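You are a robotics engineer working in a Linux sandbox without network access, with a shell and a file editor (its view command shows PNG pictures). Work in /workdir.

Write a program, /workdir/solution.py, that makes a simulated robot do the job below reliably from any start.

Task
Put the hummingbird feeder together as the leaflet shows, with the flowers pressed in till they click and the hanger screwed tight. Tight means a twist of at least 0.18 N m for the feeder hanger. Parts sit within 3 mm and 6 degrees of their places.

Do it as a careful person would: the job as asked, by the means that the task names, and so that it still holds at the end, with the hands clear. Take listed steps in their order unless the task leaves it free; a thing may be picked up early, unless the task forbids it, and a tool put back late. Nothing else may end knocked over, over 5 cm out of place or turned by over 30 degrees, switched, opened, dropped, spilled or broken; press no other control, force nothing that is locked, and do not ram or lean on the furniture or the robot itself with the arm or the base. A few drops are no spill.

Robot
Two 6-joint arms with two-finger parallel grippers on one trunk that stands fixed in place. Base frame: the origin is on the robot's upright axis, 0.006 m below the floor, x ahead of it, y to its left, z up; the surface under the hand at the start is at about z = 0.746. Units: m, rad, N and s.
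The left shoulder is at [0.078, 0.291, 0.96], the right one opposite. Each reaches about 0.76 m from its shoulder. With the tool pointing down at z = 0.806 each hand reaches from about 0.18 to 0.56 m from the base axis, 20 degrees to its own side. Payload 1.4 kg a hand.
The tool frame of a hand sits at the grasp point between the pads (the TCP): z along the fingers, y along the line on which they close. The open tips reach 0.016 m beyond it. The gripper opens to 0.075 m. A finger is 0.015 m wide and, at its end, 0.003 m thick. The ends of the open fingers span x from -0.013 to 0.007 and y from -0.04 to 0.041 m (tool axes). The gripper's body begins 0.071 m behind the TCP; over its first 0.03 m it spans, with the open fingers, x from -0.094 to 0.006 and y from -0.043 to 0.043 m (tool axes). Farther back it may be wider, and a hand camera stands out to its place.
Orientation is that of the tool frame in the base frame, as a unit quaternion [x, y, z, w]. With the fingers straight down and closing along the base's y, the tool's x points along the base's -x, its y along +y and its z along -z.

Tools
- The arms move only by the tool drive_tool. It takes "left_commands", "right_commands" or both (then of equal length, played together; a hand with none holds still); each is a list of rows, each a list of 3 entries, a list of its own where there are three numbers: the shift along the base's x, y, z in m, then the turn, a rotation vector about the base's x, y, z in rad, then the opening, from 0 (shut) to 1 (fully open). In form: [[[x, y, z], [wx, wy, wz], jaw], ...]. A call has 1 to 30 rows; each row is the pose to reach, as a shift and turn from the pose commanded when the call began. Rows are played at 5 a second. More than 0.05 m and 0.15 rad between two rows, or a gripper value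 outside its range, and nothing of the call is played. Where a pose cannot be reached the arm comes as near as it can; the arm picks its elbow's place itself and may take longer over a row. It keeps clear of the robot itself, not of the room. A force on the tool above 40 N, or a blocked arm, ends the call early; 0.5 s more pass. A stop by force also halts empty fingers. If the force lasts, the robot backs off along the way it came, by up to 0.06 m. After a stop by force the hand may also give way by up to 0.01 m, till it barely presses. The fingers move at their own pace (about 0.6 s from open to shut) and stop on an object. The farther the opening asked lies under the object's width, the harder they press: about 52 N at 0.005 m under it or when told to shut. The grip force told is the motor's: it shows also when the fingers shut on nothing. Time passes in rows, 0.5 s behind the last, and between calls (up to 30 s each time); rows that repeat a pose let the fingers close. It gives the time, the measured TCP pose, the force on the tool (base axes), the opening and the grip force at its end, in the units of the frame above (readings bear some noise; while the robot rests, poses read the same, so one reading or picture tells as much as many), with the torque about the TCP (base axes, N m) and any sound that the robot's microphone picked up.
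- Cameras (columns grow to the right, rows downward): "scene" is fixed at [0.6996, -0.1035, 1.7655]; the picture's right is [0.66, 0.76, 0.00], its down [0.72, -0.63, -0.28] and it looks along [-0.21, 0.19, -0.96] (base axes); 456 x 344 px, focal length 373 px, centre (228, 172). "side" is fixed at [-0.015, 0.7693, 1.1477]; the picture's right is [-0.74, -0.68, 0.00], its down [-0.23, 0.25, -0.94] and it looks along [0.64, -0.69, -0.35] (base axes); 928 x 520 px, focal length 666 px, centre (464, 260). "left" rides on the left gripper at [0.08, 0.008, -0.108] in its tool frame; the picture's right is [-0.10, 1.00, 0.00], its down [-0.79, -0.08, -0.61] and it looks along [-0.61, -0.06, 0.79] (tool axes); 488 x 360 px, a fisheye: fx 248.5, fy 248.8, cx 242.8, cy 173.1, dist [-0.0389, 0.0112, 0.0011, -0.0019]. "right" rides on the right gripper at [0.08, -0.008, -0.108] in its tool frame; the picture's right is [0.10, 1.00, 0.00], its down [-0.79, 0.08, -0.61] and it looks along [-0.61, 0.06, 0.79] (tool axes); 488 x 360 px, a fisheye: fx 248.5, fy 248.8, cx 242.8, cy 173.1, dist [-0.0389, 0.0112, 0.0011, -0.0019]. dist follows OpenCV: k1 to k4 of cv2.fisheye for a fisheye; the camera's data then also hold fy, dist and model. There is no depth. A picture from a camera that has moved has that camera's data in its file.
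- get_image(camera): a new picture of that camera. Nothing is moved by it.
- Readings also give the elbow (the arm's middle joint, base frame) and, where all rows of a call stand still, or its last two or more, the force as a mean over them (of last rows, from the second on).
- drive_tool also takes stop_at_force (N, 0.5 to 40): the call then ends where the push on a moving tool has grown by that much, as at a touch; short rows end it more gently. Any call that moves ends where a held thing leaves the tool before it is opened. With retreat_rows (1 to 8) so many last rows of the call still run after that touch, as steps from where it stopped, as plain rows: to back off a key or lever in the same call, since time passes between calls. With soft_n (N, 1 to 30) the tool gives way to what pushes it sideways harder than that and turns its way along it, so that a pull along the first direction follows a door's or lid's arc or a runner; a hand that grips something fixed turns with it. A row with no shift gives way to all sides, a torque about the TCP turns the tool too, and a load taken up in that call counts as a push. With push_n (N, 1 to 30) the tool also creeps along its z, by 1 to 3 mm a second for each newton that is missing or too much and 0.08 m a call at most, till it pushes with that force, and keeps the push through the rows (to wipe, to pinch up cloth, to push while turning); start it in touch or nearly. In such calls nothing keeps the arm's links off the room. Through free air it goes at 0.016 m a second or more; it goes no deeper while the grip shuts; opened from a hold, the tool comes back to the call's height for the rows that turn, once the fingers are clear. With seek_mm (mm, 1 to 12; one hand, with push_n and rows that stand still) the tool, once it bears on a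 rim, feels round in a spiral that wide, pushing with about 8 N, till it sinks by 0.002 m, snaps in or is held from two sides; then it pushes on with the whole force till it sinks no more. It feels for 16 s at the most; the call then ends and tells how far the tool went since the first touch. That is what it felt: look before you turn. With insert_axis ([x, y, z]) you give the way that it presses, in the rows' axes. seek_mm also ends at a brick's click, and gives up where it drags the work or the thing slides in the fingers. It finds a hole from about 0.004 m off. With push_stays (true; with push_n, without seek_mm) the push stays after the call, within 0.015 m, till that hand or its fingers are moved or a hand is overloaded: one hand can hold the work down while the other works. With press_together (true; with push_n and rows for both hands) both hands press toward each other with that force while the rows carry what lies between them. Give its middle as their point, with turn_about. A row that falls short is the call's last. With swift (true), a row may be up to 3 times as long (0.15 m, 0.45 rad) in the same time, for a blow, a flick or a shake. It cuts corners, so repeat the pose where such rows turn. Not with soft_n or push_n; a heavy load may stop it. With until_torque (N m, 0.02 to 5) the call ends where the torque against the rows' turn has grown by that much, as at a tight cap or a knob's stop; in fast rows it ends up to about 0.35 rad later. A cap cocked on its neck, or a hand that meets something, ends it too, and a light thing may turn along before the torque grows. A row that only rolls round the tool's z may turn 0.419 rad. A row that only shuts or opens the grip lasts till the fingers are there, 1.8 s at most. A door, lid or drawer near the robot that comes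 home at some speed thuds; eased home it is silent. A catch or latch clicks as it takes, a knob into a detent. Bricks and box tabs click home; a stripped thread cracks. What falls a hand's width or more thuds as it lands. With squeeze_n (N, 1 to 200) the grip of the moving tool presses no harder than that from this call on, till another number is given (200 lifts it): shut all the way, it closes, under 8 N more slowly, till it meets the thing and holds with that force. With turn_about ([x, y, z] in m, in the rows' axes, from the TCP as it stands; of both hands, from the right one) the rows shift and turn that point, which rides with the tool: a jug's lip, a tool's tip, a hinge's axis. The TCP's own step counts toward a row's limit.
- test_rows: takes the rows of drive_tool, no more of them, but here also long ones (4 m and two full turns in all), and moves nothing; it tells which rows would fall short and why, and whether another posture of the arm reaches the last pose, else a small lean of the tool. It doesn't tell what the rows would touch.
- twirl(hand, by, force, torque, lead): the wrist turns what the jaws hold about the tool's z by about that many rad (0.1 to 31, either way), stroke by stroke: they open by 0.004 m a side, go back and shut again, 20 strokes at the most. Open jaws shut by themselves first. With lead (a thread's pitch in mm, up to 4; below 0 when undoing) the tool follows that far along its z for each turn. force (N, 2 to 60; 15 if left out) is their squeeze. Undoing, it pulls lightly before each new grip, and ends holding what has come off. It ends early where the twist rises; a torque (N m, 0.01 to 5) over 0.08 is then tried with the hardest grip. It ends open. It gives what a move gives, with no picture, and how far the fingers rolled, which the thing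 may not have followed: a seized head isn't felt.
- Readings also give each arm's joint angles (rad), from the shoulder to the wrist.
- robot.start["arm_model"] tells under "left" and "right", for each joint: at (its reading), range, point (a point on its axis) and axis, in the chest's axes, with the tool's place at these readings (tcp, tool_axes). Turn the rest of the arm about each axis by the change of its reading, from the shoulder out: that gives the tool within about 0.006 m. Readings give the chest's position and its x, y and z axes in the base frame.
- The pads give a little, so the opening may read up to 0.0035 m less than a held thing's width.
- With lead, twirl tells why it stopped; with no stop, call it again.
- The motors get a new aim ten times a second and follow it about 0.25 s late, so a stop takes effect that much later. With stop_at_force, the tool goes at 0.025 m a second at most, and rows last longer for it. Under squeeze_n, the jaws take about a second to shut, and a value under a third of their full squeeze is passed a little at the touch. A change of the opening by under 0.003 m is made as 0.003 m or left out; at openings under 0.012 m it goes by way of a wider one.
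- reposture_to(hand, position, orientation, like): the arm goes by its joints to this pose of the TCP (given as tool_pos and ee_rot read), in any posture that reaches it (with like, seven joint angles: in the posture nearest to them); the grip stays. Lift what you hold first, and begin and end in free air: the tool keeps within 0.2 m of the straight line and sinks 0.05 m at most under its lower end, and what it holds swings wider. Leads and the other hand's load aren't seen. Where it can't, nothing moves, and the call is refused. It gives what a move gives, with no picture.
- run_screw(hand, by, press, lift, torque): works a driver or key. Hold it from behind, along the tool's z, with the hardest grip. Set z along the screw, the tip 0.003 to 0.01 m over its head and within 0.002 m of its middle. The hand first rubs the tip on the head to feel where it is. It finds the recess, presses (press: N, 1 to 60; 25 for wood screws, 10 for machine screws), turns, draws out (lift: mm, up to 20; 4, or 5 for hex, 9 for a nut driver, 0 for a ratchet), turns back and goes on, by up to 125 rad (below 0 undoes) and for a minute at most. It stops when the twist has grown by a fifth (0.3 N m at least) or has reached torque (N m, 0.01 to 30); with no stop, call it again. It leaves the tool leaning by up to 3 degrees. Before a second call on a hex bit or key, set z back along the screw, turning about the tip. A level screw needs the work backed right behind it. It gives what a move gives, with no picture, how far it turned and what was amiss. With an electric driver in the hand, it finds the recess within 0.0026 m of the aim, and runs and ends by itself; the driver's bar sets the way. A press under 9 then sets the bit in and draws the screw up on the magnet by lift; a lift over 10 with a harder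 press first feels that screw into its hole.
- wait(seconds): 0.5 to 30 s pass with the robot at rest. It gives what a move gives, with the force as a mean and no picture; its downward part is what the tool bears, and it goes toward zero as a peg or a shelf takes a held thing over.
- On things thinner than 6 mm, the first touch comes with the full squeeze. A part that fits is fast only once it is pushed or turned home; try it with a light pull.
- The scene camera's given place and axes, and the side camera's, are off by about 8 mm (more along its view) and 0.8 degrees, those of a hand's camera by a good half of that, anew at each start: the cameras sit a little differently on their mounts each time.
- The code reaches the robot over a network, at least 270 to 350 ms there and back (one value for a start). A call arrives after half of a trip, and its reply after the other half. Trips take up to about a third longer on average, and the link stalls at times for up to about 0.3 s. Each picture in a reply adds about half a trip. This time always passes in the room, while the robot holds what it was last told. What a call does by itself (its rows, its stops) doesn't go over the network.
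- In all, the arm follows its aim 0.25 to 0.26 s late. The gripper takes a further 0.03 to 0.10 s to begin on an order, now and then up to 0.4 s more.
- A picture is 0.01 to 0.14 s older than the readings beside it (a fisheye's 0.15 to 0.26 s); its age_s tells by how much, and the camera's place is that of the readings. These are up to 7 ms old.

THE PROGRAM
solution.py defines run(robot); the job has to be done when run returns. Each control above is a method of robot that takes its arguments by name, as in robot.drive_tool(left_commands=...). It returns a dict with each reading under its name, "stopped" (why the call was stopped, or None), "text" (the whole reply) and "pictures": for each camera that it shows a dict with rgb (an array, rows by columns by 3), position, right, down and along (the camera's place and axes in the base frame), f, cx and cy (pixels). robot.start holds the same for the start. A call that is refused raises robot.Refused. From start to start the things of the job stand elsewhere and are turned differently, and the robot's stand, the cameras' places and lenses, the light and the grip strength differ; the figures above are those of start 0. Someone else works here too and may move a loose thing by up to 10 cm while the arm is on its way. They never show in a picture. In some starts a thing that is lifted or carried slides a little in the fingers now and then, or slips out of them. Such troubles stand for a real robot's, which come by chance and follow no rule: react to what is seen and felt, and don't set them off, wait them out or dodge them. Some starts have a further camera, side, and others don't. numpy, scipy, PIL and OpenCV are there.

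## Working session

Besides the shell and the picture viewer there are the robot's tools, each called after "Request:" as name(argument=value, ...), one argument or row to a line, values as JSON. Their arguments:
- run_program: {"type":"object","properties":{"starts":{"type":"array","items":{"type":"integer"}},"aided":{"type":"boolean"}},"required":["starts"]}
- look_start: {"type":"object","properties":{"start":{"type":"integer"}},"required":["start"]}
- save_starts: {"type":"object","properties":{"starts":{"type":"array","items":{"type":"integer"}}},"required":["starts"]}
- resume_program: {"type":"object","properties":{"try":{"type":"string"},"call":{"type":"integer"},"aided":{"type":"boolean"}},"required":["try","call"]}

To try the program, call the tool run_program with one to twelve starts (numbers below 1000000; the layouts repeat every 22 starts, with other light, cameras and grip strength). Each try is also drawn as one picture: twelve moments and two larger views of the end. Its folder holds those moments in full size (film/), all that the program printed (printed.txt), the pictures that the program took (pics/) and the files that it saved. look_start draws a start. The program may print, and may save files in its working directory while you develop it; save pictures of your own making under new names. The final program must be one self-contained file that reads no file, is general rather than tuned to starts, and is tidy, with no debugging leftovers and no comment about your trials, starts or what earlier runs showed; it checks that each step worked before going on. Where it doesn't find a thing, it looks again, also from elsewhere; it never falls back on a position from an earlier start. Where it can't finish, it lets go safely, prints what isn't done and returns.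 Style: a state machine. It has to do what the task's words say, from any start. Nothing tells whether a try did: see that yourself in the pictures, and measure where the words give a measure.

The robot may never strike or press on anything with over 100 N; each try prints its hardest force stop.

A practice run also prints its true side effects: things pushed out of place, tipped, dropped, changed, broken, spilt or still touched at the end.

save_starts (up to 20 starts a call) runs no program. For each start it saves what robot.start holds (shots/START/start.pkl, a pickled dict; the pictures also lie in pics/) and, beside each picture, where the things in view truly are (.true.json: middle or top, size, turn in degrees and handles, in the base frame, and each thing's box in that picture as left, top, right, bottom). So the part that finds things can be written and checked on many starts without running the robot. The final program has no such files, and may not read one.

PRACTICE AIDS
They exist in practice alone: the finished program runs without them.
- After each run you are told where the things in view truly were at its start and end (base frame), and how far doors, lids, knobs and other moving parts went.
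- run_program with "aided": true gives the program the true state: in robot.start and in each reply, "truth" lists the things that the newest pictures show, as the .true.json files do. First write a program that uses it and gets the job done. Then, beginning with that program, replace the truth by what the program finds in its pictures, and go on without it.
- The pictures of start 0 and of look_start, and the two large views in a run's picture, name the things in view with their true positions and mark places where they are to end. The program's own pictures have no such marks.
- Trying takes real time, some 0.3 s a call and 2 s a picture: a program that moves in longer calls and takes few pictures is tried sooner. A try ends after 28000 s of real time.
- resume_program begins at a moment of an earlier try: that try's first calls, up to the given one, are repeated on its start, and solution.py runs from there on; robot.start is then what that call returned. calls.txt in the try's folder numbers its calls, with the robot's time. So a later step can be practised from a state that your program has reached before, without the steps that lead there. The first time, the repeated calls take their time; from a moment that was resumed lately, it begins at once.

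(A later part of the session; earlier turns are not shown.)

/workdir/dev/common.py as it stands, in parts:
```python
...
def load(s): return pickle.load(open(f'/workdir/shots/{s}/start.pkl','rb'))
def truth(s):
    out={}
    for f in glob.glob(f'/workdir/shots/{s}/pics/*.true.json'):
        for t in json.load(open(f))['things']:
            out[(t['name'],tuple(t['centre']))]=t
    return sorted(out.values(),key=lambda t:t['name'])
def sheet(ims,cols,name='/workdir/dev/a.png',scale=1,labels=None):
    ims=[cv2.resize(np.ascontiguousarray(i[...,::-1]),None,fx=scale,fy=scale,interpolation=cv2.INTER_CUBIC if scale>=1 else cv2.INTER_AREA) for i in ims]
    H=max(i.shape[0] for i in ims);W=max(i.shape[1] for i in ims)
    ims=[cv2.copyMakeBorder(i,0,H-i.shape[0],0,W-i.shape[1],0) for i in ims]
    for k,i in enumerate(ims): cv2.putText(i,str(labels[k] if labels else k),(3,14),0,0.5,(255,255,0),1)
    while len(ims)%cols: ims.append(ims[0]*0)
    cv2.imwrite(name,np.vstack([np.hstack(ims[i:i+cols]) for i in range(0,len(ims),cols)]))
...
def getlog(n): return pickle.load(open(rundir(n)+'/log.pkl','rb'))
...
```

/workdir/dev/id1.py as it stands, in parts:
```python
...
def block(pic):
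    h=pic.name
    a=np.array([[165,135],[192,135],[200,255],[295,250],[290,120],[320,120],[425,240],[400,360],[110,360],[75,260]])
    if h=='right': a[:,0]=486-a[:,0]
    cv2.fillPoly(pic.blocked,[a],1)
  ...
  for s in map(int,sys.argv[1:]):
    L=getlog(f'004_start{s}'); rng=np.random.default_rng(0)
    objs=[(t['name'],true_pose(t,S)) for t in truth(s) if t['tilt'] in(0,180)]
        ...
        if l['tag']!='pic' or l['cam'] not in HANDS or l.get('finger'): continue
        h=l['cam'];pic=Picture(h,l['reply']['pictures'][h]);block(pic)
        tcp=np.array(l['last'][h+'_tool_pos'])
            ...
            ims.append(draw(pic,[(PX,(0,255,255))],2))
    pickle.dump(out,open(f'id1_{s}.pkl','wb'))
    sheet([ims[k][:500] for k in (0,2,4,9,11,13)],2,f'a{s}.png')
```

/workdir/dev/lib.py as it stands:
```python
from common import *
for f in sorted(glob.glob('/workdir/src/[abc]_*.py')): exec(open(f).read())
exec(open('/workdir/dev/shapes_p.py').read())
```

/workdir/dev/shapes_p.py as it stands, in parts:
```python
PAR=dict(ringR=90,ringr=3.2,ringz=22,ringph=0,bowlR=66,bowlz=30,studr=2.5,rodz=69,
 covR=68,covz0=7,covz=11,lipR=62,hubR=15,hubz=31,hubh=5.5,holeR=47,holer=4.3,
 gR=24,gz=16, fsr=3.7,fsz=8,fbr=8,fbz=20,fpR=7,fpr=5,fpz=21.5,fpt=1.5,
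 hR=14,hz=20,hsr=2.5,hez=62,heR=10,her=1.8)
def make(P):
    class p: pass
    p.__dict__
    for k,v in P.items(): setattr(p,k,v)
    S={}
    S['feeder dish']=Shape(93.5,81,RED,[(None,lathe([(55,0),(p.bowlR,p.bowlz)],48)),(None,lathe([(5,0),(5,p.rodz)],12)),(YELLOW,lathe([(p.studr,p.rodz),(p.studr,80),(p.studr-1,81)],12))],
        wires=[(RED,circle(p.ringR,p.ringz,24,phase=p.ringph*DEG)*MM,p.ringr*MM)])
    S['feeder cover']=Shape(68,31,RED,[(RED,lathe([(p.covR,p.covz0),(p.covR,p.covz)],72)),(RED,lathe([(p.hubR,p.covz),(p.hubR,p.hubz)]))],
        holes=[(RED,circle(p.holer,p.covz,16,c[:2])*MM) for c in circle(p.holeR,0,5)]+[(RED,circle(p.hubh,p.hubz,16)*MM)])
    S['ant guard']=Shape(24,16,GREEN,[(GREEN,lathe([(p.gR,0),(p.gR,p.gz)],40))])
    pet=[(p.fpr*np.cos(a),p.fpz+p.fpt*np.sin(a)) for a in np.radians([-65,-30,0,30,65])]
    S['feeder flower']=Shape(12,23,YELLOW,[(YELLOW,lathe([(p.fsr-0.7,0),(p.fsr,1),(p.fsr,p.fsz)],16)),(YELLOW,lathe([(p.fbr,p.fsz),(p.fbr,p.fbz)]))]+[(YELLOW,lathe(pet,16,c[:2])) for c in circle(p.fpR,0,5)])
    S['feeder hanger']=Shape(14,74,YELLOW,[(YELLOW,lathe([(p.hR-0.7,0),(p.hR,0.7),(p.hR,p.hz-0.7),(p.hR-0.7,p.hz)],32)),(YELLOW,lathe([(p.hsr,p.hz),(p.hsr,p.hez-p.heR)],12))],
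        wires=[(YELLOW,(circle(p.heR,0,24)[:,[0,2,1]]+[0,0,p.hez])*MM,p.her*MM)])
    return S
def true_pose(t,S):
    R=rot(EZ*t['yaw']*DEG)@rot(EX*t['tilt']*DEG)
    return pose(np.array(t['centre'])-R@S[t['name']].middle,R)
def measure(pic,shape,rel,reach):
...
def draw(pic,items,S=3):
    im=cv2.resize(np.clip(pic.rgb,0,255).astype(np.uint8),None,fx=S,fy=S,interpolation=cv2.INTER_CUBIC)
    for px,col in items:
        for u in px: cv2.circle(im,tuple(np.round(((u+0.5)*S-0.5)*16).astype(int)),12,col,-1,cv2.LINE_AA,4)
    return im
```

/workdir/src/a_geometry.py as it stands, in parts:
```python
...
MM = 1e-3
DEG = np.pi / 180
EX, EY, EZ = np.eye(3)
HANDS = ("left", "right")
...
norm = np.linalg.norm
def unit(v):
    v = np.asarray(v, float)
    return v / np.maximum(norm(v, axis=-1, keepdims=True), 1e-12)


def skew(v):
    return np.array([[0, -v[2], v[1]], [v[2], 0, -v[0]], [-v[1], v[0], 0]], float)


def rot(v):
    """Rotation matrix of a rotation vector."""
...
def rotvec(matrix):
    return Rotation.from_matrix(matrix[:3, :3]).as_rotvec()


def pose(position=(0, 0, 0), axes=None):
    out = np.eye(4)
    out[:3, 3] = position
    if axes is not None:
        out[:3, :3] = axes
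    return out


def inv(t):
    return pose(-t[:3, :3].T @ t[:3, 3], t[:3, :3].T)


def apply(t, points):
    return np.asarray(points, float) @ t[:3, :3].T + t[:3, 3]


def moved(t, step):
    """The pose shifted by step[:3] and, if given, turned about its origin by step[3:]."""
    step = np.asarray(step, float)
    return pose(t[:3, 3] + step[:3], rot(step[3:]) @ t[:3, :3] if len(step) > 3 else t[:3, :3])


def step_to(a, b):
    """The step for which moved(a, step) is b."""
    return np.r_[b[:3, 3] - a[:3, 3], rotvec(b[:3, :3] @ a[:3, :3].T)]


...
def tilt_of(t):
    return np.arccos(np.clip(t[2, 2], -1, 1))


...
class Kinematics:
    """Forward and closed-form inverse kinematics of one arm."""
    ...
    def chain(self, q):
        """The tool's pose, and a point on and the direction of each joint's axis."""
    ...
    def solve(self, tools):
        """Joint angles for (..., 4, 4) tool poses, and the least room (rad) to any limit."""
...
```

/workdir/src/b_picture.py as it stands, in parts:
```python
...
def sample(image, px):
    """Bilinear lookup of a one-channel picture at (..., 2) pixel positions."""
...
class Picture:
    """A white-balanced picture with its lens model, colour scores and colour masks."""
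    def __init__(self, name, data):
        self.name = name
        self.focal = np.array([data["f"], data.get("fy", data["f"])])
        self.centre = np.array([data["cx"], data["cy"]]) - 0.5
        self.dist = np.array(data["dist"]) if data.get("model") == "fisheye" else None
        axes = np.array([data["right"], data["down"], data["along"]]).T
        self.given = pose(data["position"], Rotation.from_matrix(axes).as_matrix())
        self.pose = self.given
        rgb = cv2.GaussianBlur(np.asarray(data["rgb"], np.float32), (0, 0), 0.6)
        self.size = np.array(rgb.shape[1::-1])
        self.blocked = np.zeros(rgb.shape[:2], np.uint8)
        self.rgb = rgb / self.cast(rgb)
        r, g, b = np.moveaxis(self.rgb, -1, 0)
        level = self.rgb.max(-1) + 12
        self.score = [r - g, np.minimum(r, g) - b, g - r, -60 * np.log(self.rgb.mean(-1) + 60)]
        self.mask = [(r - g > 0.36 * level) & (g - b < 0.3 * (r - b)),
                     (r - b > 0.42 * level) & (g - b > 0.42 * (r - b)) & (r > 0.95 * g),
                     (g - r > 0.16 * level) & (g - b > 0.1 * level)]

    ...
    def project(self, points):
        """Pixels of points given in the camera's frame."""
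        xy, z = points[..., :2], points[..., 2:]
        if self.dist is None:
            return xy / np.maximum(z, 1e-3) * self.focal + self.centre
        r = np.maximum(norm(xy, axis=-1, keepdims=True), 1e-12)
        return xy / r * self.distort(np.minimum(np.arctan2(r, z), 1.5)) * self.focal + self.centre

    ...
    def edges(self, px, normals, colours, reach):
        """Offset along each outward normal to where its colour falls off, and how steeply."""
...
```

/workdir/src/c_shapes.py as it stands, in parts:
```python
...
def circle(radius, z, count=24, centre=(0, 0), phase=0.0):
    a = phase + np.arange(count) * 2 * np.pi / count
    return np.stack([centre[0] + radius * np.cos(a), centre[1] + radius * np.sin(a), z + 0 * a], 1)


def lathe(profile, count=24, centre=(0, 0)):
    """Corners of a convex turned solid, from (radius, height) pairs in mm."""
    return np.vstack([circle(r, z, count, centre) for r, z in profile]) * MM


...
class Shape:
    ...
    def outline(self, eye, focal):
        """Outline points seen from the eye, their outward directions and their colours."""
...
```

View /workdir/dev/a.png

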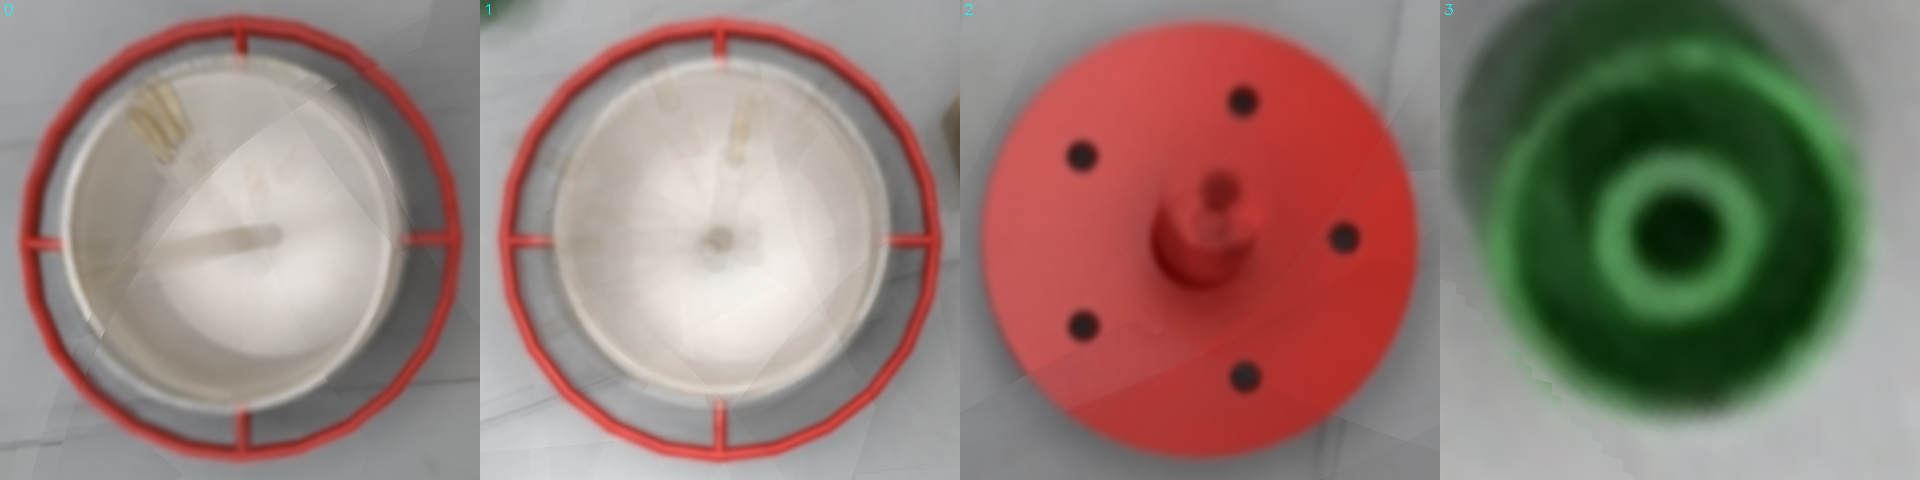

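```bash
cd /workdir/dev; python3 - <<'E'
s=open('shapes_p.py').read()
s=s.replace("holeR=47,holer=4.3","holeR=45,holer=4.6,spr=2.4,ghole=5.6,ghz=16").replace("bowlR=66","bowlR=68")
s=s.replace("(p.studr-1,81)],12))],","(p.studr-1,81)],12))]+[(RED,(lathe([(p.spr,66),(p.spr,90)],8)[:,::-1]+EZ*p.ringz*MM)@rot(EZ*k*np.pi/2)) for k in range(4)],")
s=s.replace("(p.gR,p.gz)],40))])","(p.gR,p.gz)],40))],holes=[(GREEN,circle(p.ghole,p.gz,16)*MM)])")
open('shapes_p.py','w').write(s)
E
cat > id3.py <<'E'
from lib import *
from id1 import block
from scipy.spatial import cKDTree
import sys
P=dict(PAR); keys=[k for k in P if k not in('ringph','bowlR','bowlz','lipR','ghz')]
own=lambda k:'feeder dish' if k[:3] in('rin','stu','rod','spr') else 'feeder cover' if k[:3] in('cov','hub','hol') else 'ant guard' if k[0]=='g' else 'feeder flower' if k[0]=='f' else 'feeder hanger'
S=make(P); names=list(S); pics=[];objs=[]
for s in (1,11,16,21):
    L=getlog(f'004_start{s}'); O=pickle.load(open(f'id1_{s}.pkl','rb'))
    for o in O:
        if o['frac']<0.55 or o['n']<150: continue
        pic=Picture(o['h'],L[o['i']]['reply']['pictures'][o['h']]);block(pic);pic.pose=o['pose'];pic.s=s;pic.i=o['i'];pic.last=L[o['i']]['last']
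        pic.score=[x.astype(np.float16) for x in pic.score[:3]];pic.rgb=None;pic.mask=None; pics.append(pic)
    del L
    for t in truth(s):
        T=true_pose(t,S)
        if t['tilt'] not in (0,180):
            if 'flower' in t['name']: continue
            T2=true_pose(dict(t,yaw=t['yaw']+180),S)
            sc=[sum(measure(p,S[t['name']],inv(p.pose)@U,2)[3].sum() for p in pics[-60:]) for U in (T,T2)]; print(sc)
            if sc[1]>sc[0]: T=T2
        objs.append(dict(s=s,n=t['name'],T=T,T0=T.copy()))
nk=len(keys); NE=nk+5+3; N=NE+6*len(objs); ex=np.zeros(8); print(len(pics))
for it in range(7):
    S=make(P); Sd={k:make(dict(P,**{k:P[k]+0.05}))[own(k)] for k in keys}
    H=np.zeros((N,N));g=np.zeros(N); back=[]; res={n:[] for n in names}
    H[range(nk),range(nk)]=30; H[range(nk,NE),range(nk,NE)]=30
    for j,o in enumerate(objs):
        w=np.array([1e8,1e8,1e9,1e8,1e8,1e3]) if 'hanger' not in o['n'] else np.array([1e7,1e7,1e7,1e3,1e3,1e3])
        sl=NE+6*j+np.arange(6); H[sl,sl]+=w; g[sl]+=w*step_to(o['T'],o['T0'])
    for pic in pics:
        Hp=np.zeros((N+6,N+6));gp=np.zeros(N+6); Hp[N:,N:]=np.diag([1e4]*3+[400.]*3); pic.seen=[]
        for j,o in enumerate(objs):
            if o['s']!=pic.s: continue
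            rel=inv(pic.pose)@o['T']; n=o['n']
            if rel[2,3]<0.01 or norm(rel[:3,3])>0.55: continue
            X,J,off,st,px,nn=measure(pic,S[n],rel,3 if it<2 else 2)
            k=st>8; X,J,off,px,nn=X[k],J[k],off[k],px[k],nn[k]
            if len(X)<8: continue
            off=off-ex[names.index(n)]
            cols=[];A=[]
            Po=apply(inv(rel),X); Jo=J@rel[:3,:3]; eye=inv(rel)[:3,3]
            for a,kk in enumerate(keys):
                if own(kk)!=n: continue
                Q,QN,_=Sd[kk].outline(eye,pic.focal[0]); d,ii=cKDTree(Q).query(Po)
                dv=((Q[ii]-Po)*unit(unit(Jo)+QN[ii])).sum(1); dv[np.abs(dv)>0.08e-3]=0
                cols.append(a);A.append(dv*norm(Jo,axis=1)/0.05)
            cols+=[nk+names.index(n),nk+5,nk+6,nk+7];A+=[np.ones(len(X)),nn[:,0],nn[:,1],((px-pic.centre)*nn).sum(1)/248]
            Jw=J@pic.pose[:3,:3].T; Xw=apply(pic.pose,X)-o['T'][:3,3]
            A=np.hstack([np.array(A).T,Jw,np.cross(Xw,Jw),-J,-np.cross(X,J)]); cols+=list(NE+6*j+np.arange(6))+list(N+np.arange(6))
            w=1/(1+(off/0.5)**2); Hp[np.ix_(cols,cols)]+=A.T@(A*w[:,None]); gp[cols]+=A.T@(w*off); res[n].append(off); pic.seen.append(n)
        Ci=np.linalg.inv(Hp[N:,N:]); B=Hp[:N,N:]; pic.C=Ci
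        H+=Hp[:N,:N]-B@Ci@B.T; g+=gp[:N]-B@Ci@gp[N:]; back.append((Ci,B,gp[N:]))
    d=np.linalg.solve(H,g)
    for a,k in enumerate(keys): P[k]+=d[a]
    ex+=d[nk:NE]
    for j,o in enumerate(objs): o['T']=moved(o['T'],d[NE+6*j:NE+6*j+6])
    for pic,(Ci,B,gc) in zip(pics,back):
        c=Ci@(gc-B.T@d); pic.pose=pic.pose@pose(c[:3],rot(c[3:])); pic.centre=pic.centre+d[nk+5:nk+7]; pic.focal=pic.focal+d[nk+7]
    print(it,{n[-5:]:round(float(np.median(np.abs(np.concatenate(r)))),3) for n,r in res.items()},ex)
    if it in(2,6): print({k:round(float(v),2) for k,v in P.items()},flush=True)
for o in objs:
    if 'hanger' in o['n']: print(tilt_of(o['T'])/DEG,step_to(o['T0'],o['T']))
pickle.dump((P,objs,[dict(s=p.s,i=p.i,h=p.name,pose=p.pose,given=p.given,C=p.C,last=p.last,seen=p.seen) for p in pics]),open('id3.pkl','wb'))
E
time python3 id3.py
```

```text
[np.float64(41987.89414594202), np.float64(18048.24044617838)]
[np.float64(41994.81187962941), np.float64(19706.419584663538)]
[np.float64(19581.44383590269), np.float64(7618.222447446101)]
[np.float64(13479.588899262611), np.float64(5851.428818092849)]
501
0 {' dish': 0.378, 'cover': 0.276, 'guard': 0.321, 'lower': 0.551, 'anger': 0.819} [ 0.4667 -0.1018 -0.0168  0.104  -0.0637  0.5314  0.8571  0.0616]
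1 {' dish': 0.156, 'cover': 0.156, 'guard': 0.244, 'lower': 0.447, 'anger': 0.365} [ 0.5688 -0.1224 -0.0132  0.139  -0.0892  0.9156  1.1466  0.0595]
2 {' dish': 0.134, 'cover': 0.135, 'guard': 0.218, 'lower': 0.367, 'anger': 0.279} [ 0.6105 -0.1304  0.0104  0.1216 -0.048   1.1197  1.2126  0.0468]
{'ringR': 89.97, 'ringr': 1.98, 'ringz': 20.11, 'ringph': 0.0, 'bowlR': 68.0, 'bowlz': 30.0, 'studr': 1.83, 'rodz': 69.26, 'covR': 67.99, 'covz0': 8.4, 'covz': 9.92, 'lipR': 62.0, 'hubR': 15.61, 'hubz': 30.46, 'hubh': 5.27, 'holeR': 45.01, 'holer': 4.11, 'spr': 1.76, 'ghole': 5.2, 'ghz': 16.0, 'gR': 23.64, 'gz': 15.1, 'fsr': 3.68, 'fsz': 10.06, 'fbr': 8.56, 'fbz': 22.26, 'fpR': 6.15, 'fpr': 5.95, 'fpz': 20.26, 'fpt': 2.1, 'hR': 12.73, 'hz': 16.82, 'hsr': 2.73, 'hez': 60.95, 'heR': 10.5, 'her': 2.24}
3 {' dish': 0.134, 'cover': 0.133, 'guard': 0.212, 'lower': 0.342, 'anger': 0.255} [ 0.6258 -0.1376  0.043   0.0805  0.0154  1.2307  1.2165  0.0418]
4 {' dish': 0.134, 'cover': 0.132, 'guard': 0.212, 'lower': 0.342, 'anger': 0.253} [ 0.6331 -0.1426  0.0781  0.0382  0.0749  1.2948  1.2074  0.0403]
5 {' dish': 0.134, 'cover': 0.132, 'guard': 0.209, 'lower': 0.339, 'anger': 0.243} [ 0.6356 -0.1453  0.1132  0.001   0.1271  1.3401  1.207   0.0474]
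6 {' dish': 0.134, 'cover': 0.132, 'guard': 0.204, 'lower': 0.339, 'anger': 0.234} [ 0.6383 -0.1503  0.1394 -0.0402  0.1812  1.3596  1.2117  0.0601]
{'ringR': 89.97, 'ringr': 1.94, 'ringz': 19.63, 'ringph': 0.0, 'bowlR': 68.0, 'bowlz': 30.0, 'studr': 1.78, 'rodz': 68.96, 'covR': 68.02, 'covz0': 7.99, 'covz': 9.44, 'lipR': 62.0, 'hubR': 16.19, 'hubz': 29.96, 'hubh': 5.24, 'holeR': 45.02, 'holer': 4.06, 'spr': 1.73, 'ghole': 5.32, 'ghz': 16.0, 'gR': 23.49, 'gz': 14.6, 'fsr': 4.2, 'fsz': 11.67, 'fbr': 9.77, 'fbz': 21.65, 'fpR': 5.33, 'fpr': 6.85, 'fpz': 19.71, 'fpt': 3.03, 'hR': 12.42, 'hz': 15.7, 'hsr': 2.46, 'hez': 60.53, 'heR': 10.55, 'her': 1.97}
102.0376222356164 [-0.0007 -0.0004 -0.0009  0.0019  0.001  -0.0037]
102.00807864219897 [-0.      0.001  -0.0012 -0.0002  0.0004 -0.0005]
101.90349128028578 [ 0.0002 -0.0004 -0.0012 -0.0013 -0.0011 -0.0046]
101.99362070428462 [-0.0007  0.0001 -0.0013  0.0029 -0.0015  0.0045]
real	2m0.287s
user	1m59.031s
sys	0m1.403s
```

```bash
cd /workdir/dev; cat > id4.py <<'E'
from lib import *
from id1 import block
P,objs,pics=pickle.load(open('id3.pkl','rb')); S=make(P)
ims=[]
for s in (1,11,16,21):
    L=getlog(f'004_start{s}')
    for n,cnt in (('feeder flower',4),('feeder hanger',1),('ant guard',1)):
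        c=[]
        for p in pics:
            for o in objs:
                if p['s']==s==o['s'] and o['n']==n:
                    rel=inv(p['pose'])@o['T']; u=unit(rel[:3,3])
                    if -0.5<u[1]<-0.15 and abs(u[0])<0.6 and u[2]>0: c.append((norm(rel[:3,3]),p,rel))
        c.sort(key=lambda a:a[0])
        for d,p,rel in c[:cnt]:
            pic=Picture(p['h'],L[p['i']]['reply']['pictures'][p['h']]); pic.centre+=[1.36,1.21]
            X,J,off,st,px,nn=measure(pic,S[n],rel,2)
            im=draw(pic,[(px,(0,255,255)),(px+off[:,None]*nn,(255,0,0))],6)
            m=(px.max(0)+px.min(0))/2*6; ims.append(cv2.getRectSubPix(im,(310,280),tuple(m)))
sheet(ims,6)
E
python3 id4.py
```

```text
(no output)
```

View /workdir/dev/a.png

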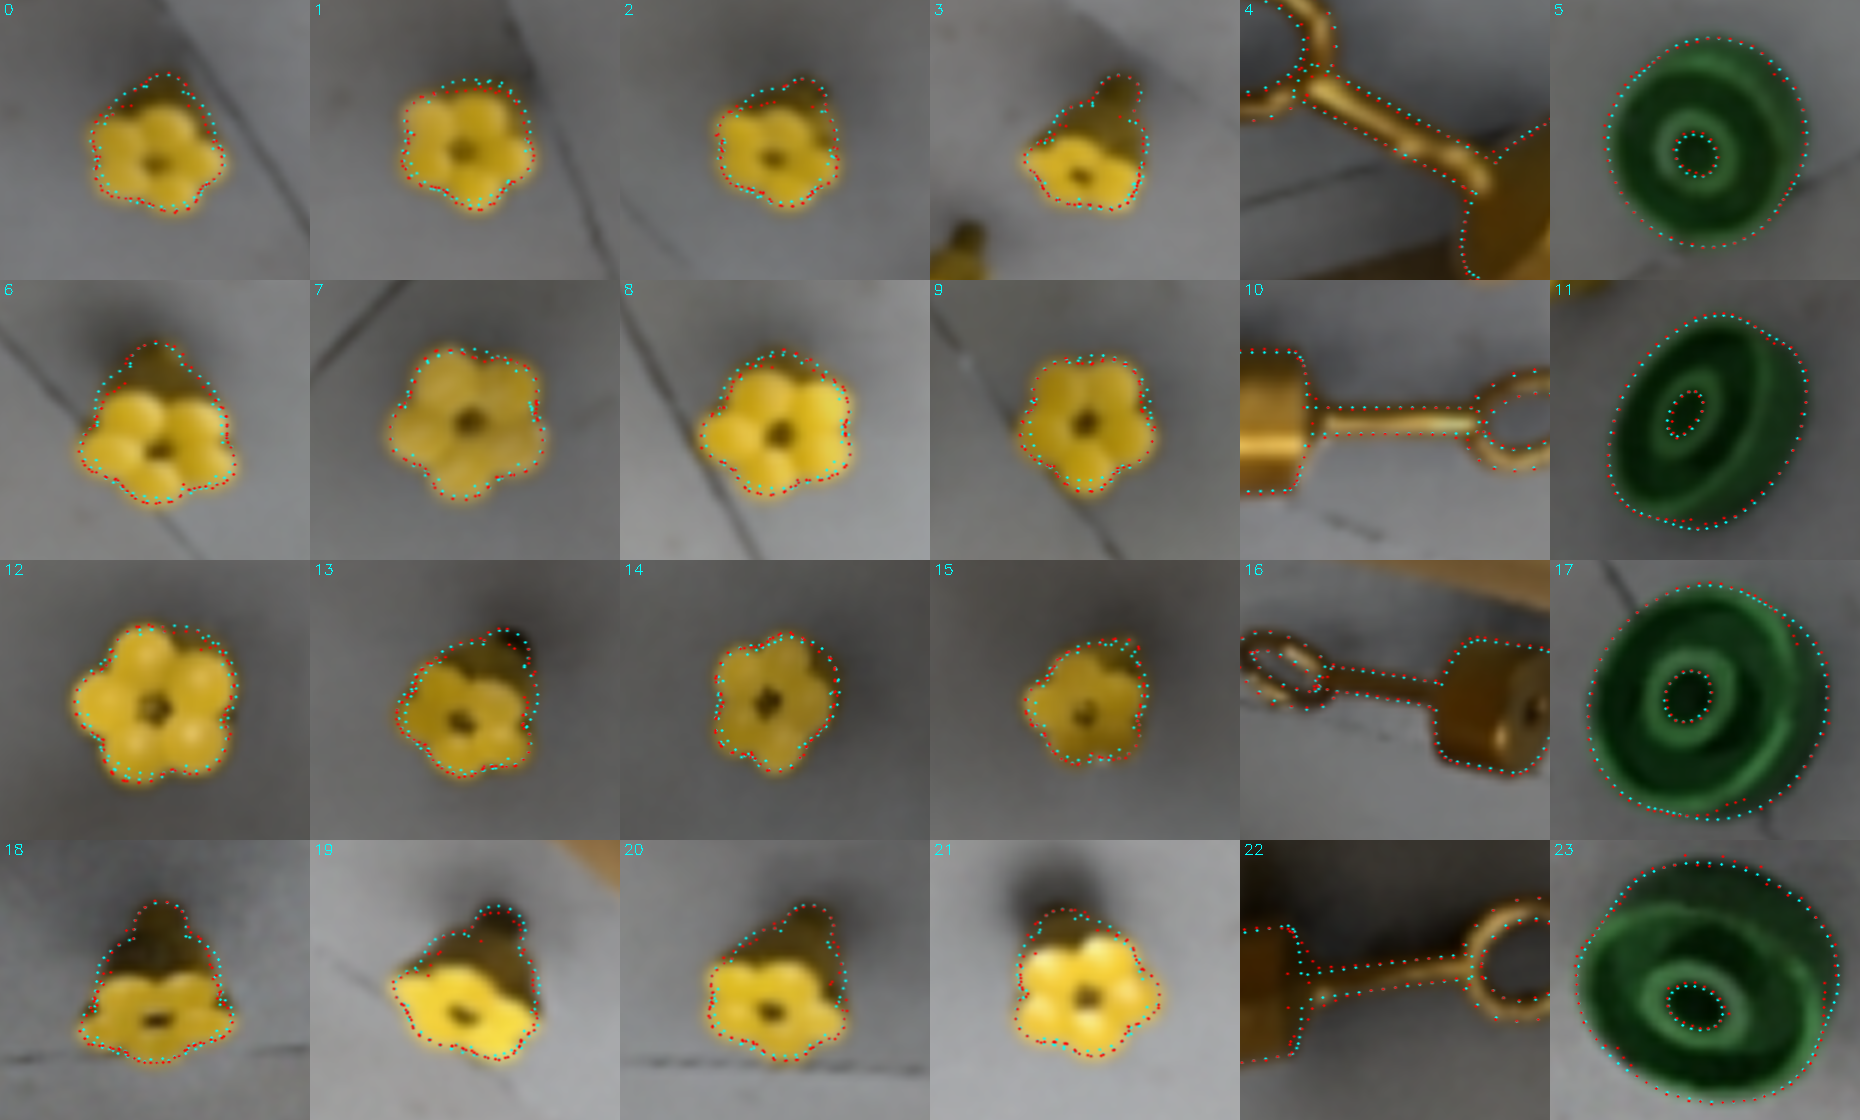

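```bash
cd /workdir/dev; cat > id5.py <<'E'
from lib import *
P,objs,pics=pickle.load(open('id3.pkl','rb'))
if not os.path.exists('id5_q.pkl'):
    Q={}
    for s in (1,11,16,21):
        L=getlog(f'004_start{s}'); Q[s]=[l.get('last') for l in L]
    pickle.dump(Q,open('id5_q.pkl','wb'))
Q=pickle.load(open('id5_q.pkl','rb'))
def rd(l,h): return pose(l[h+'_tool_pos'],Rotation.from_quat(l[h+'_ee_rot']).as_matrix())
def feats(K,p):
    h=p['h']; q=np.array(p['last'][h+'_joint angles'])[K.USED]
    T,pts,ax=K.chain(q); c=p['given'][:3,3]; Rc=p['given'][:3,:3]
    J=np.vstack([np.cross(ax,c-pts).T,ax.T])
    Rt=T[:3,:3]; M=np.zeros((6,6)); M[:3,:3]=Rt; M[3:,3:]=Rt
    ms=[(1,1.5,(pts[1]+pts[2])/2),(2,1.0,(pts[2]+pts[3])/2),(3,0.45,pts[4]),(4,0.4,apply(T,[-0.044,0,-0.16])),(5,0.7,apply(T,[-0.04,0,-0.09]))]
    tau=np.array([sum(ax[i]@np.cross(x-pts[i],-9.81*m*EZ) for j,m,x in ms if j>=i) for i in range(6)])
    qp=np.array(Q[p['s']][p['i']-2][h+'_joint angles'])[K.USED]
    B=np.eye(6); B[:3,3:]=-skew(c-pts[0])
    Lk=np.vstack([np.array([unit(pts[2]-pts[1]),unit(pts[3]-pts[2])]).T,np.zeros((3,2))])
    return dict(off=(J,.05),mount=(M,np.array([.004]*3+[.01]*3)),sag=(J*tau,.02),dirn=(J*np.sign(q-qp),.01),lash=(J*np.tanh(tau/0.05),.01),base=(B,np.array([.01]*3+[.02]*3)),
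        gain=(J*(q-[0,.6,1.4,.8,1.57,0]),.03),sin=(J*np.sin(q),.03),cos=(J*np.cos(q),.03),sin2=(J*np.sin(2*q),.03),cos2=(J*np.cos(2*q),.03),link=(Lk,.005)),q,tau
D={}
for s in (1,11,16,21):
  for h in HANDS:
    K=Kinematics(load(s),h); rows=[]
    for p in pics:
        if p['s']!=s or p['h']!=h or len(p['seen'])<3: continue
        f,q,tau=feats(K,p); e=step_to(p['given'],p['pose']); R=np.kron(np.eye(2),p['pose'][:3,:3])
        C=R@p['C']@R.T*1.0+np.diag([.0002]*3+[.0007]*3)**2
        rows.append((f,e,np.linalg.inv(np.linalg.cholesky(C)),p,q,tau))
    D[s,h]=rows
def fit(names,show=False):
    out=[]
    for key,rows in D.items():
        sig=np.concatenate([np.ones(rows[0][0][n][0].shape[1])*rows[0][0][n][1] for n in names])
        A=np.array([np.hstack([r[0][n][0] for n in names]) for r in rows]); e=np.array([r[1] for r in rows]); W=np.array([r[2] for r in rows]); w=np.ones(len(rows))
        for it in range(5):
            AA=(W@A*w[:,None,None]).reshape(-1,len(sig)); b=((W@e[...,None])[...,0]*w[:,None]).ravel()
            x=np.linalg.solve(AA.T@AA+np.diag(sig**-2),AA.T@b); r=e-A@x; chi=norm((W@r[...,None])[...,0],axis=1); w=1/np.sqrt(1+(chi/2/np.median(chi))**4)
        out.append((np.median(chi),np.median(norm(r[:,:3],axis=1))*1e3,np.median(norm(r[:,3:],axis=1))/DEG))
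        if show:
            print(key,len(rows)); i=0
            for n in names:
                k=rows[0][0][n][0].shape[1]; print('   ',n,(x[i:i+k]*1e3).round(1)); i+=k
    out=np.array(out); print(names,'chi',out[:,0].round(1),'mm',out[:,1].mean().round(2),'deg',out[:,2].mean().round(2))
if __name__=='__main__':
    b=['off','mount']
    fit(b)
    for n in (['sag'],['dirn'],['lash'],['base'],['gain'],['sin','cos'],['link']): fit(b+n)
    fit(b+['sag','dirn','lash','base','gain'],True)
    fit(b+['sag','dirn','lash','base','sin','cos','sin2','cos2','link'])
E
python3 id5.py
```

```text
['off', 'mount'] chi [ 8.5  8.3 10.5 13.4  5.7 13.6 12.  10.2] mm 3.18 deg 0.46
['off', 'mount', 'sag'] chi [ 5.9  7.4  8.4 12.7  5.9  9.1  9.  10. ] mm 2.67 deg 0.42
['off', 'mount', 'dirn'] chi [ 8.   7.  10.1 12.1  5.3 12.7 11.8  9.2] mm 3.09 deg 0.45
['off', 'mount', 'lash'] chi [ 7.9  8.4  9.8 13.1  5.6 12.7 11.5 10.2] mm 3.13 deg 0.46
['off', 'mount', 'base'] chi [4.  4.4 5.2 4.9 4.  4.  4.7 4.5] mm 1.29 deg 0.24
['off', 'mount', 'gain'] chi [ 4.9  7.3  7.6 11.5  5.9  7.1  7.6  8.7] mm 2.39 deg 0.45
['off', 'mount', 'sin', 'cos'] chi [ 4.7  7.2  8.1 10.8  5.4  7.   7.3  8.4] mm 2.34 deg 0.45
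['off', 'mount', 'link'] chi [ 5.3  8.4  9.2 11.9  5.8  7.6  8.3  9.6] mm 2.45 deg 0.4
(1, 'left') 58
    off [-11.8  -4.7  14.1 -42.9 -47.9 -45. ]
    mount [  1.1   1.7  -2.8  -4.7 -11.2   0.3]
    sag [ 0.   0.7 -0.7  5.9  8.7  0.1]
    dirn [-1.8 -0.1 -0.1 -0.  -0.5 -0.2]
    lash [ 0.  -0.2  0.6  2.5  1.5  0.4]
    base [-6.6  1.5 -0.4  0.2 -9.1  1.9]
    gain [ 0.8 -0.4 -1.2 -0.3  0.  -0.1]
(1, 'right') 56
    off [ -5.7  15.4   7.    1.1 -16.    7.2]
    mount [-2.6 -1.6  2.3 -1.2  6.2  2.1]
    sag [ 0.   0.6 -0.2  8.7 24.7  0.7]
    dirn [-2.3 -0.1  0.  -0.  -0.6 -0.4]
    lash [0.  0.6 0.3 2.5 2.2 3.6]
    base [  3.6  -1.2  -2.2   1.1 -27.6  -0.9]
    gain [1.6 2.4 1.6 3.9 8.  0.4]
(11, 'left') 41
    off [-10.8   5.1   8.6  31.5 -20.3 -16.8]
    mount [ 4.8  5.7  2.9 -6.2 -6.1 -3.2]
    sag [  0.    0.8  -0.1   7.6 -10.2   0.5]
    dirn [-2.  -0.6 -0.2 -0.3 -0.4 -0.3]
    lash [0.  0.2 0.3 1.7 1.2 2.7]
    base [  9.6  -2.   -5.4  -0.7 -24.1   1.7]
    gain [  1.7   0.   -2.4  -1.6 -10.2  -0.6]
(11, 'right') 51
    off [  2.6  20.5   7.2  35.2  -1.1 -29.9]
    mount [ -3.1   0.5   0.8 -10.4  -8.8  -2.7]
    sag [ 0.   0.1 -0.4 15.1 26.7  0. ]
    dirn [-2.3 -0.2  0.  -0.2 -0.3 -0.1]
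    lash [0.  0.8 0.3 1.6 2.  0.2]
    base [ 12.5  -0.8  -3.3   0.  -24.    0.4]
    gain [ 0.2  5.7  4.  11.   8.8  0.1]
(16, 'left') 38
    off [ -2.9  11.   12.7 -31.5  -6.1   4.8]
    mount [-3.1  3.7  6.2  0.9 -7.1 -2.4]
    sag [  0.    0.6   0.3   7.5 -15.2   1.2]
    dirn [-1.7 -0.4 -0.3  0.1  0.1 -0. ]
    lash [0.  0.4 0.5 3.3 1.3 5.7]
    base [ -1.8   0.5  -1.1  -1.7 -26.7   0.5]
    gain [  1.9   2.    0.9   2.4 -12.6   0.1]
(16, 'right') 54
    off [  4.4   1.   12.1 -64.4  22.3  52.3]
    mount [ 3.4 -0.3 -0.9 -4.3 -7.   1.7]
    sag [ 0.   0.6 -0.1  6.8  3.8  0.7]
    dirn [-1.9 -0.1  0.  -0.1 -0.4 -0.7]
    lash [0.  0.  0.5 2.  0.9 3.1]
    base [-11.9  -0.4  -2.1   4.3 -21.4   0.7]
    gain [ 1.3  2.1 -0.9 -0.3 -3.8  0.3]
(21, 'left') 62
    off [ -2.9   2.5  20.1 -67.7  -5.4  33. ]
    mount [ -9.5   0.9   7.  -11.3  -4.2  -2.4]
    sag [ 0.   0.9 -1.9  9.6 -2.5  0.8]
    dirn [-2.1 -0.1 -0.2 -0.2 -0.4 -0.3]
    lash [0.  0.1 0.8 1.9 1.7 4. ]
    base [-11.3   1.3   0.7   0.4 -17.8   0.5]
    gain [ 1.5 -1.  -1.   2.8 -5.1  0.7]
(21, 'right') 59
    off [-12.4  12.7  -6.4  35.8 -58.6 -37.8]
    mount [ 6.4  2.3  5.9  2.7 -1.7 -5.2]
    sag [ 0.   0.2  1.5  5.4 13.4  0.6]
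    dirn [-2.  -0.6 -0.1 -0.2 -0.2 -0.4]
    lash [ 0.   0.5 -0.3  2.6  1.   3.1]
    base [  9.3  -3.2  -5.2   1.2 -23.1  -2. ]
    gain [ 0.5  3.7 -0.8 -0.9 -0.3  0.1]
['off', 'mount', 'sag', 'dirn', 'lash', 'base', 'gain'] chi [1.8 1.6 1.6 1.9 1.8 1.8 2.1 2. ] mm 0.75 deg 0.11
['off', 'mount', 'sag', 'dirn', 'lash', 'base', 'sin', 'cos', 'sin2', 'cos2', 'link'] chi [1.5 1.6 1.4 1.8 1.6 1.8 2.  1.7] mm 0.7 deg 0.11
```

```bash
cd /workdir; sed -i 's/np.array(\[data\["cx"\], data\["cy"\]\]) - 0.5/np.array([data["cx"], data["cy"]])/' src/b_picture.py; cd dev; cat > fing.py <<'E'
from lib import *
V=np.array([[-62,0,-52],[-40,0,-35],[-20,0,-10],[-2,0,14],[1,0,16],[7,0,16],[7,2.5,16],[6,8,-10],[6,18,-32],[6,28,-55],[6,28,-67]])*MM
V0=V.copy()
seg=[(0,4),(1,8),(2,10),(3,1),(4,3),(5,2),(6,9),(7,9),(8,9),(9,6)]
Wm=np.zeros((sum(n for _,n in seg),len(V)));Tm=Wm.copy();k=0
for i,n in seg:
    for u in (np.arange(n)+1)/(n+1): Wm[k,i]=1-u;Wm[k,i+1]=u;Tm[k,i]=-1;Tm[k,i+1]=1;k+=1
def rd(l,h): return pose(l[h+'_tool_pos'],Rotation.from_quat(l[h+'_ee_rot']).as_matrix())
G={};M={h:[] for h in HANDS}
def light(p): p.score=[None]*3+[p.score[3]];p.mask=None;p.rgb=p.rgb.astype(np.uint8);return p
for s in range(40):
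    d=load(s)
    for h in HANDS:
        p=Picture(h,d['pictures'][h]);G[s,h]=[(light(p),d[h+'_grip_width'])];M[h].append(inv(rd(d,h))@p.given)
for s in (1,11,16,21):
    for l in getlog(f'004_start{s}'):
        if l.get('finger'): h=l['cam'];G[s,h].append((light(Picture(h,l['reply']['pictures'][h])),l['last'][h+'_grip_width']))
for h in HANDS:
    st=np.array([step_to(M[h][0],m) for m in M[h]]); M[h]=moved(M[h][0],st.mean(0)); print(h,st.std(0)*1e3,M[h][:3,3]*1e3,rotvec(M[h]))
def outline(pic,m,w):
    out=[]
    for s in (1,-1):
        F=np.array([1,s,1]); P=(Wm@V+EY*w/2)*F; T=unit(Tm@V)*F
        N=unit(np.cross(T,P-m[:3,3]))*s
        mi=inv(m);px=pic.project(apply(mi,P));t=pic.project(apply(mi,P+1e-5*T))-px;d=(pic.project(apply(mi,P+1e-5*N))-px)*1e5
        n=unit(t[:,::-1]*[-1,1]);g=(d*n).sum(1);n*=np.sign(g)[:,None]
        out.append((P,N*np.abs(g)[:,None],px,n,F))
    return out
X={}
for key,ps in G.items():
    pic,w=ps[0];m=M[key[1]];best=None
    o=outline(pic,m,w);P=np.vstack([a[0] for a in o]);n=np.vstack([a[3] for a in o])
    g=np.arange(-13,13.1,1)*MM;D=np.stack(np.meshgrid(g,g,g[::2]),-1).reshape(-1,3)
    px=pic.project(apply(inv(m),P)[None]-D[:,None])
    sc=np.tanh((sample(pic.score[3],px-2*n)-sample(pic.score[3],px+2*n))/15).sum(1)
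    X[key]=moved(m,m[:3,:3]@D[sc.argmax()])
for it in range(14):
    reach=5 if it<4 else 3 if it<7 else 2; n3=V.size
    pw=np.ones(V.shape)/0.005**2; pw[:6,1]=1/0.0003**2; pw[0,[0,2]]=pw[-1,2]=1/0.001**2
    H=np.diag(pw.ravel());g=(pw*(V0-V)).ravel();back=[];R=[]
    for key,ps in G.items():
        Hp=np.zeros((n3+6,n3+6));gp=np.zeros(n3+6);w0=np.array([.004]*3+[.006]*3)**-2.;Hp[n3:,n3:]=np.diag(w0);gp[n3:]=w0*step_to(X[key],M[key[1]])
        for pic,w in ps:
            for P,J,px,n,F in outline(pic,X[key],w):
                off,st=pic.edges(px,n,np.full(len(px),3),reach)
                ww=(st>3)/(1+(off/(0.2*reach))**2)/0.5**2
                if w<0.02: ww[:26]=0
                A=np.hstack([(Wm[:,:,None]*(J*F)[:,None]).reshape(len(P),-1),-J,-np.cross(P-X[key][:3,3],J)])
                Hp+=A.T@(A*ww[:,None]);gp+=A.T@(ww*off);R.append(np.where(ww>0,off,np.nan))
        Ci=np.linalg.inv(Hp[n3:,n3:]);B=Hp[:n3,n3:];H+=Hp[:n3,:n3]-B@Ci@B.T;g+=gp[:n3]-B@Ci@gp[n3:];back.append((Ci,B,gp[n3:]))
    d=np.linalg.solve(H,g);V+=d.reshape(-1,3)
    for key,(Ci,B,gc) in zip(G,back): X[key]=moved(X[key],Ci@(gc-B.T@d))
R=np.array(R);print(np.nanmedian(np.abs(R)));print(np.nanmedian(R[::2],0).round(1));print(np.nanmedian(R[1::2],0).round(1));print((V*1e3).round(2).tolist())
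for h in HANDS:
    st=np.array([step_to(M[h],X[k]) for k in G if k[1]==h])*1e3;print(h,st.mean(0),st.std(0))
for s in (1,11,16,21):
    for h in HANDS: print(s,h,(step_to(M[h],X[s,h])*1e3).round(1))
ims=[]
for key,i in (((21,'left'),0),((21,'left'),3),((16,'right'),2),((11,'right'),5)):
    pic,w=G[key][i];ims.append(draw(pic,[(a[2],(0,255,255)) for a in outline(pic,X[key],w)],3)[340:800,270:1220])
sheet(ims,2)
E
python3 fing.py
```

```text
left [0.1645 0.1804 0.1446 1.1489 0.9508 1.1001] [  79.7421    6.5687 -108.1737] [-0.4964 -0.5476  1.6018]
right [0.4139 0.1811 0.3655 1.1319 1.0472 0.9577] [  80.516    -7.8447 -107.7114] [-0.5333 -0.484   1.4156]
0.17709452614379242
[-0.6  0.1  0.4 -0.1 -0.  -0.  -0.1 -0.1 -0.  -0.  -0.1  0.   0.   0.   0.  -0.  -0.  -0.   0.  -0.  -0.1 -0.  -0.  -0.  -0.   0.  -0.  -0.1 -0.1 -0.1 -0.1 -0.1 -0.1
 -0.1 -0.  -0.  -0.1 -0.  -0.  -0.   0.   0.  -0.   0.   0.  -0.  -0.   0.   0.   0.   0.1  0.   0.1  0.1 -0.2 -0.2  0.2  0.5 -0.1 -0.1  0.2]
[-1.   0.  -0.1 -0.   0.1  0.1  0.   0.  -0.   0.   0.   0.   0.  -0.  -0.   0.   0.   0.   0.   0.1  0.1  0.   0.   0.   0.  -0.   0.   0.   0.1  0.1  0.1  0.   0.1
  0.1  0.1  0.   0.1  0.   0.   0.   0.   0.  -0.   0.  -0.  -0.  -0.  -0.   0.   0.   0.   0.1  0.1 -0.  -0.4 -0.3  0.1  0.5 -0.1 -0.3  0. ]
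[[-61.89, 0.33, -52.85], [-55.12, 2.79, -41.5], [-16.24, 0.25, 1.67], [-3.67, 0.11, 14.91], [-0.31, 0.16, 15.23], [6.15, 0.42, 15.77], [6.81, 2.66, 15.4], [6.59, 7.61, -11.5], [6.31, 23.02, -47.69], [9.4, 22.69, -57.49], [6.3, 23.79, -67.02]]
left [ 0.0979  2.025   1.0686  2.7431 -0.1754  2.7268] [3.8207 2.585  4.6455 4.594  4.7387 4.2395]
right [ 0.0311 -0.6972 -0.4754 -5.2442  0.3538 -3.3155] [4.2375 2.1417 4.4064 3.625  4.0182 4.9915]
1 left [ 2.2  2.  -2.1 -0.1 -4.4  5.3]
1 right [-1.9 -2.2  2.5 -1.   9.5  3.7]
11 left [ 5.8  4.6  3.2 -2.2  1.1 -7. ]
11 right [ -2.3   0.4   0.8 -10.7  -4.2   7.4]
16 left [-1.8  3.1  6.1  5.  -0.4 -4.6]
16 right [ 4.2 -0.7 -1.4 -5.2 -0.1  8.1]
21 left [-8.4  0.3  7.6 -7.7  1.5 -0.5]
21 right [7.1 3.1 5.6 2.9 5.5 6.9]
```

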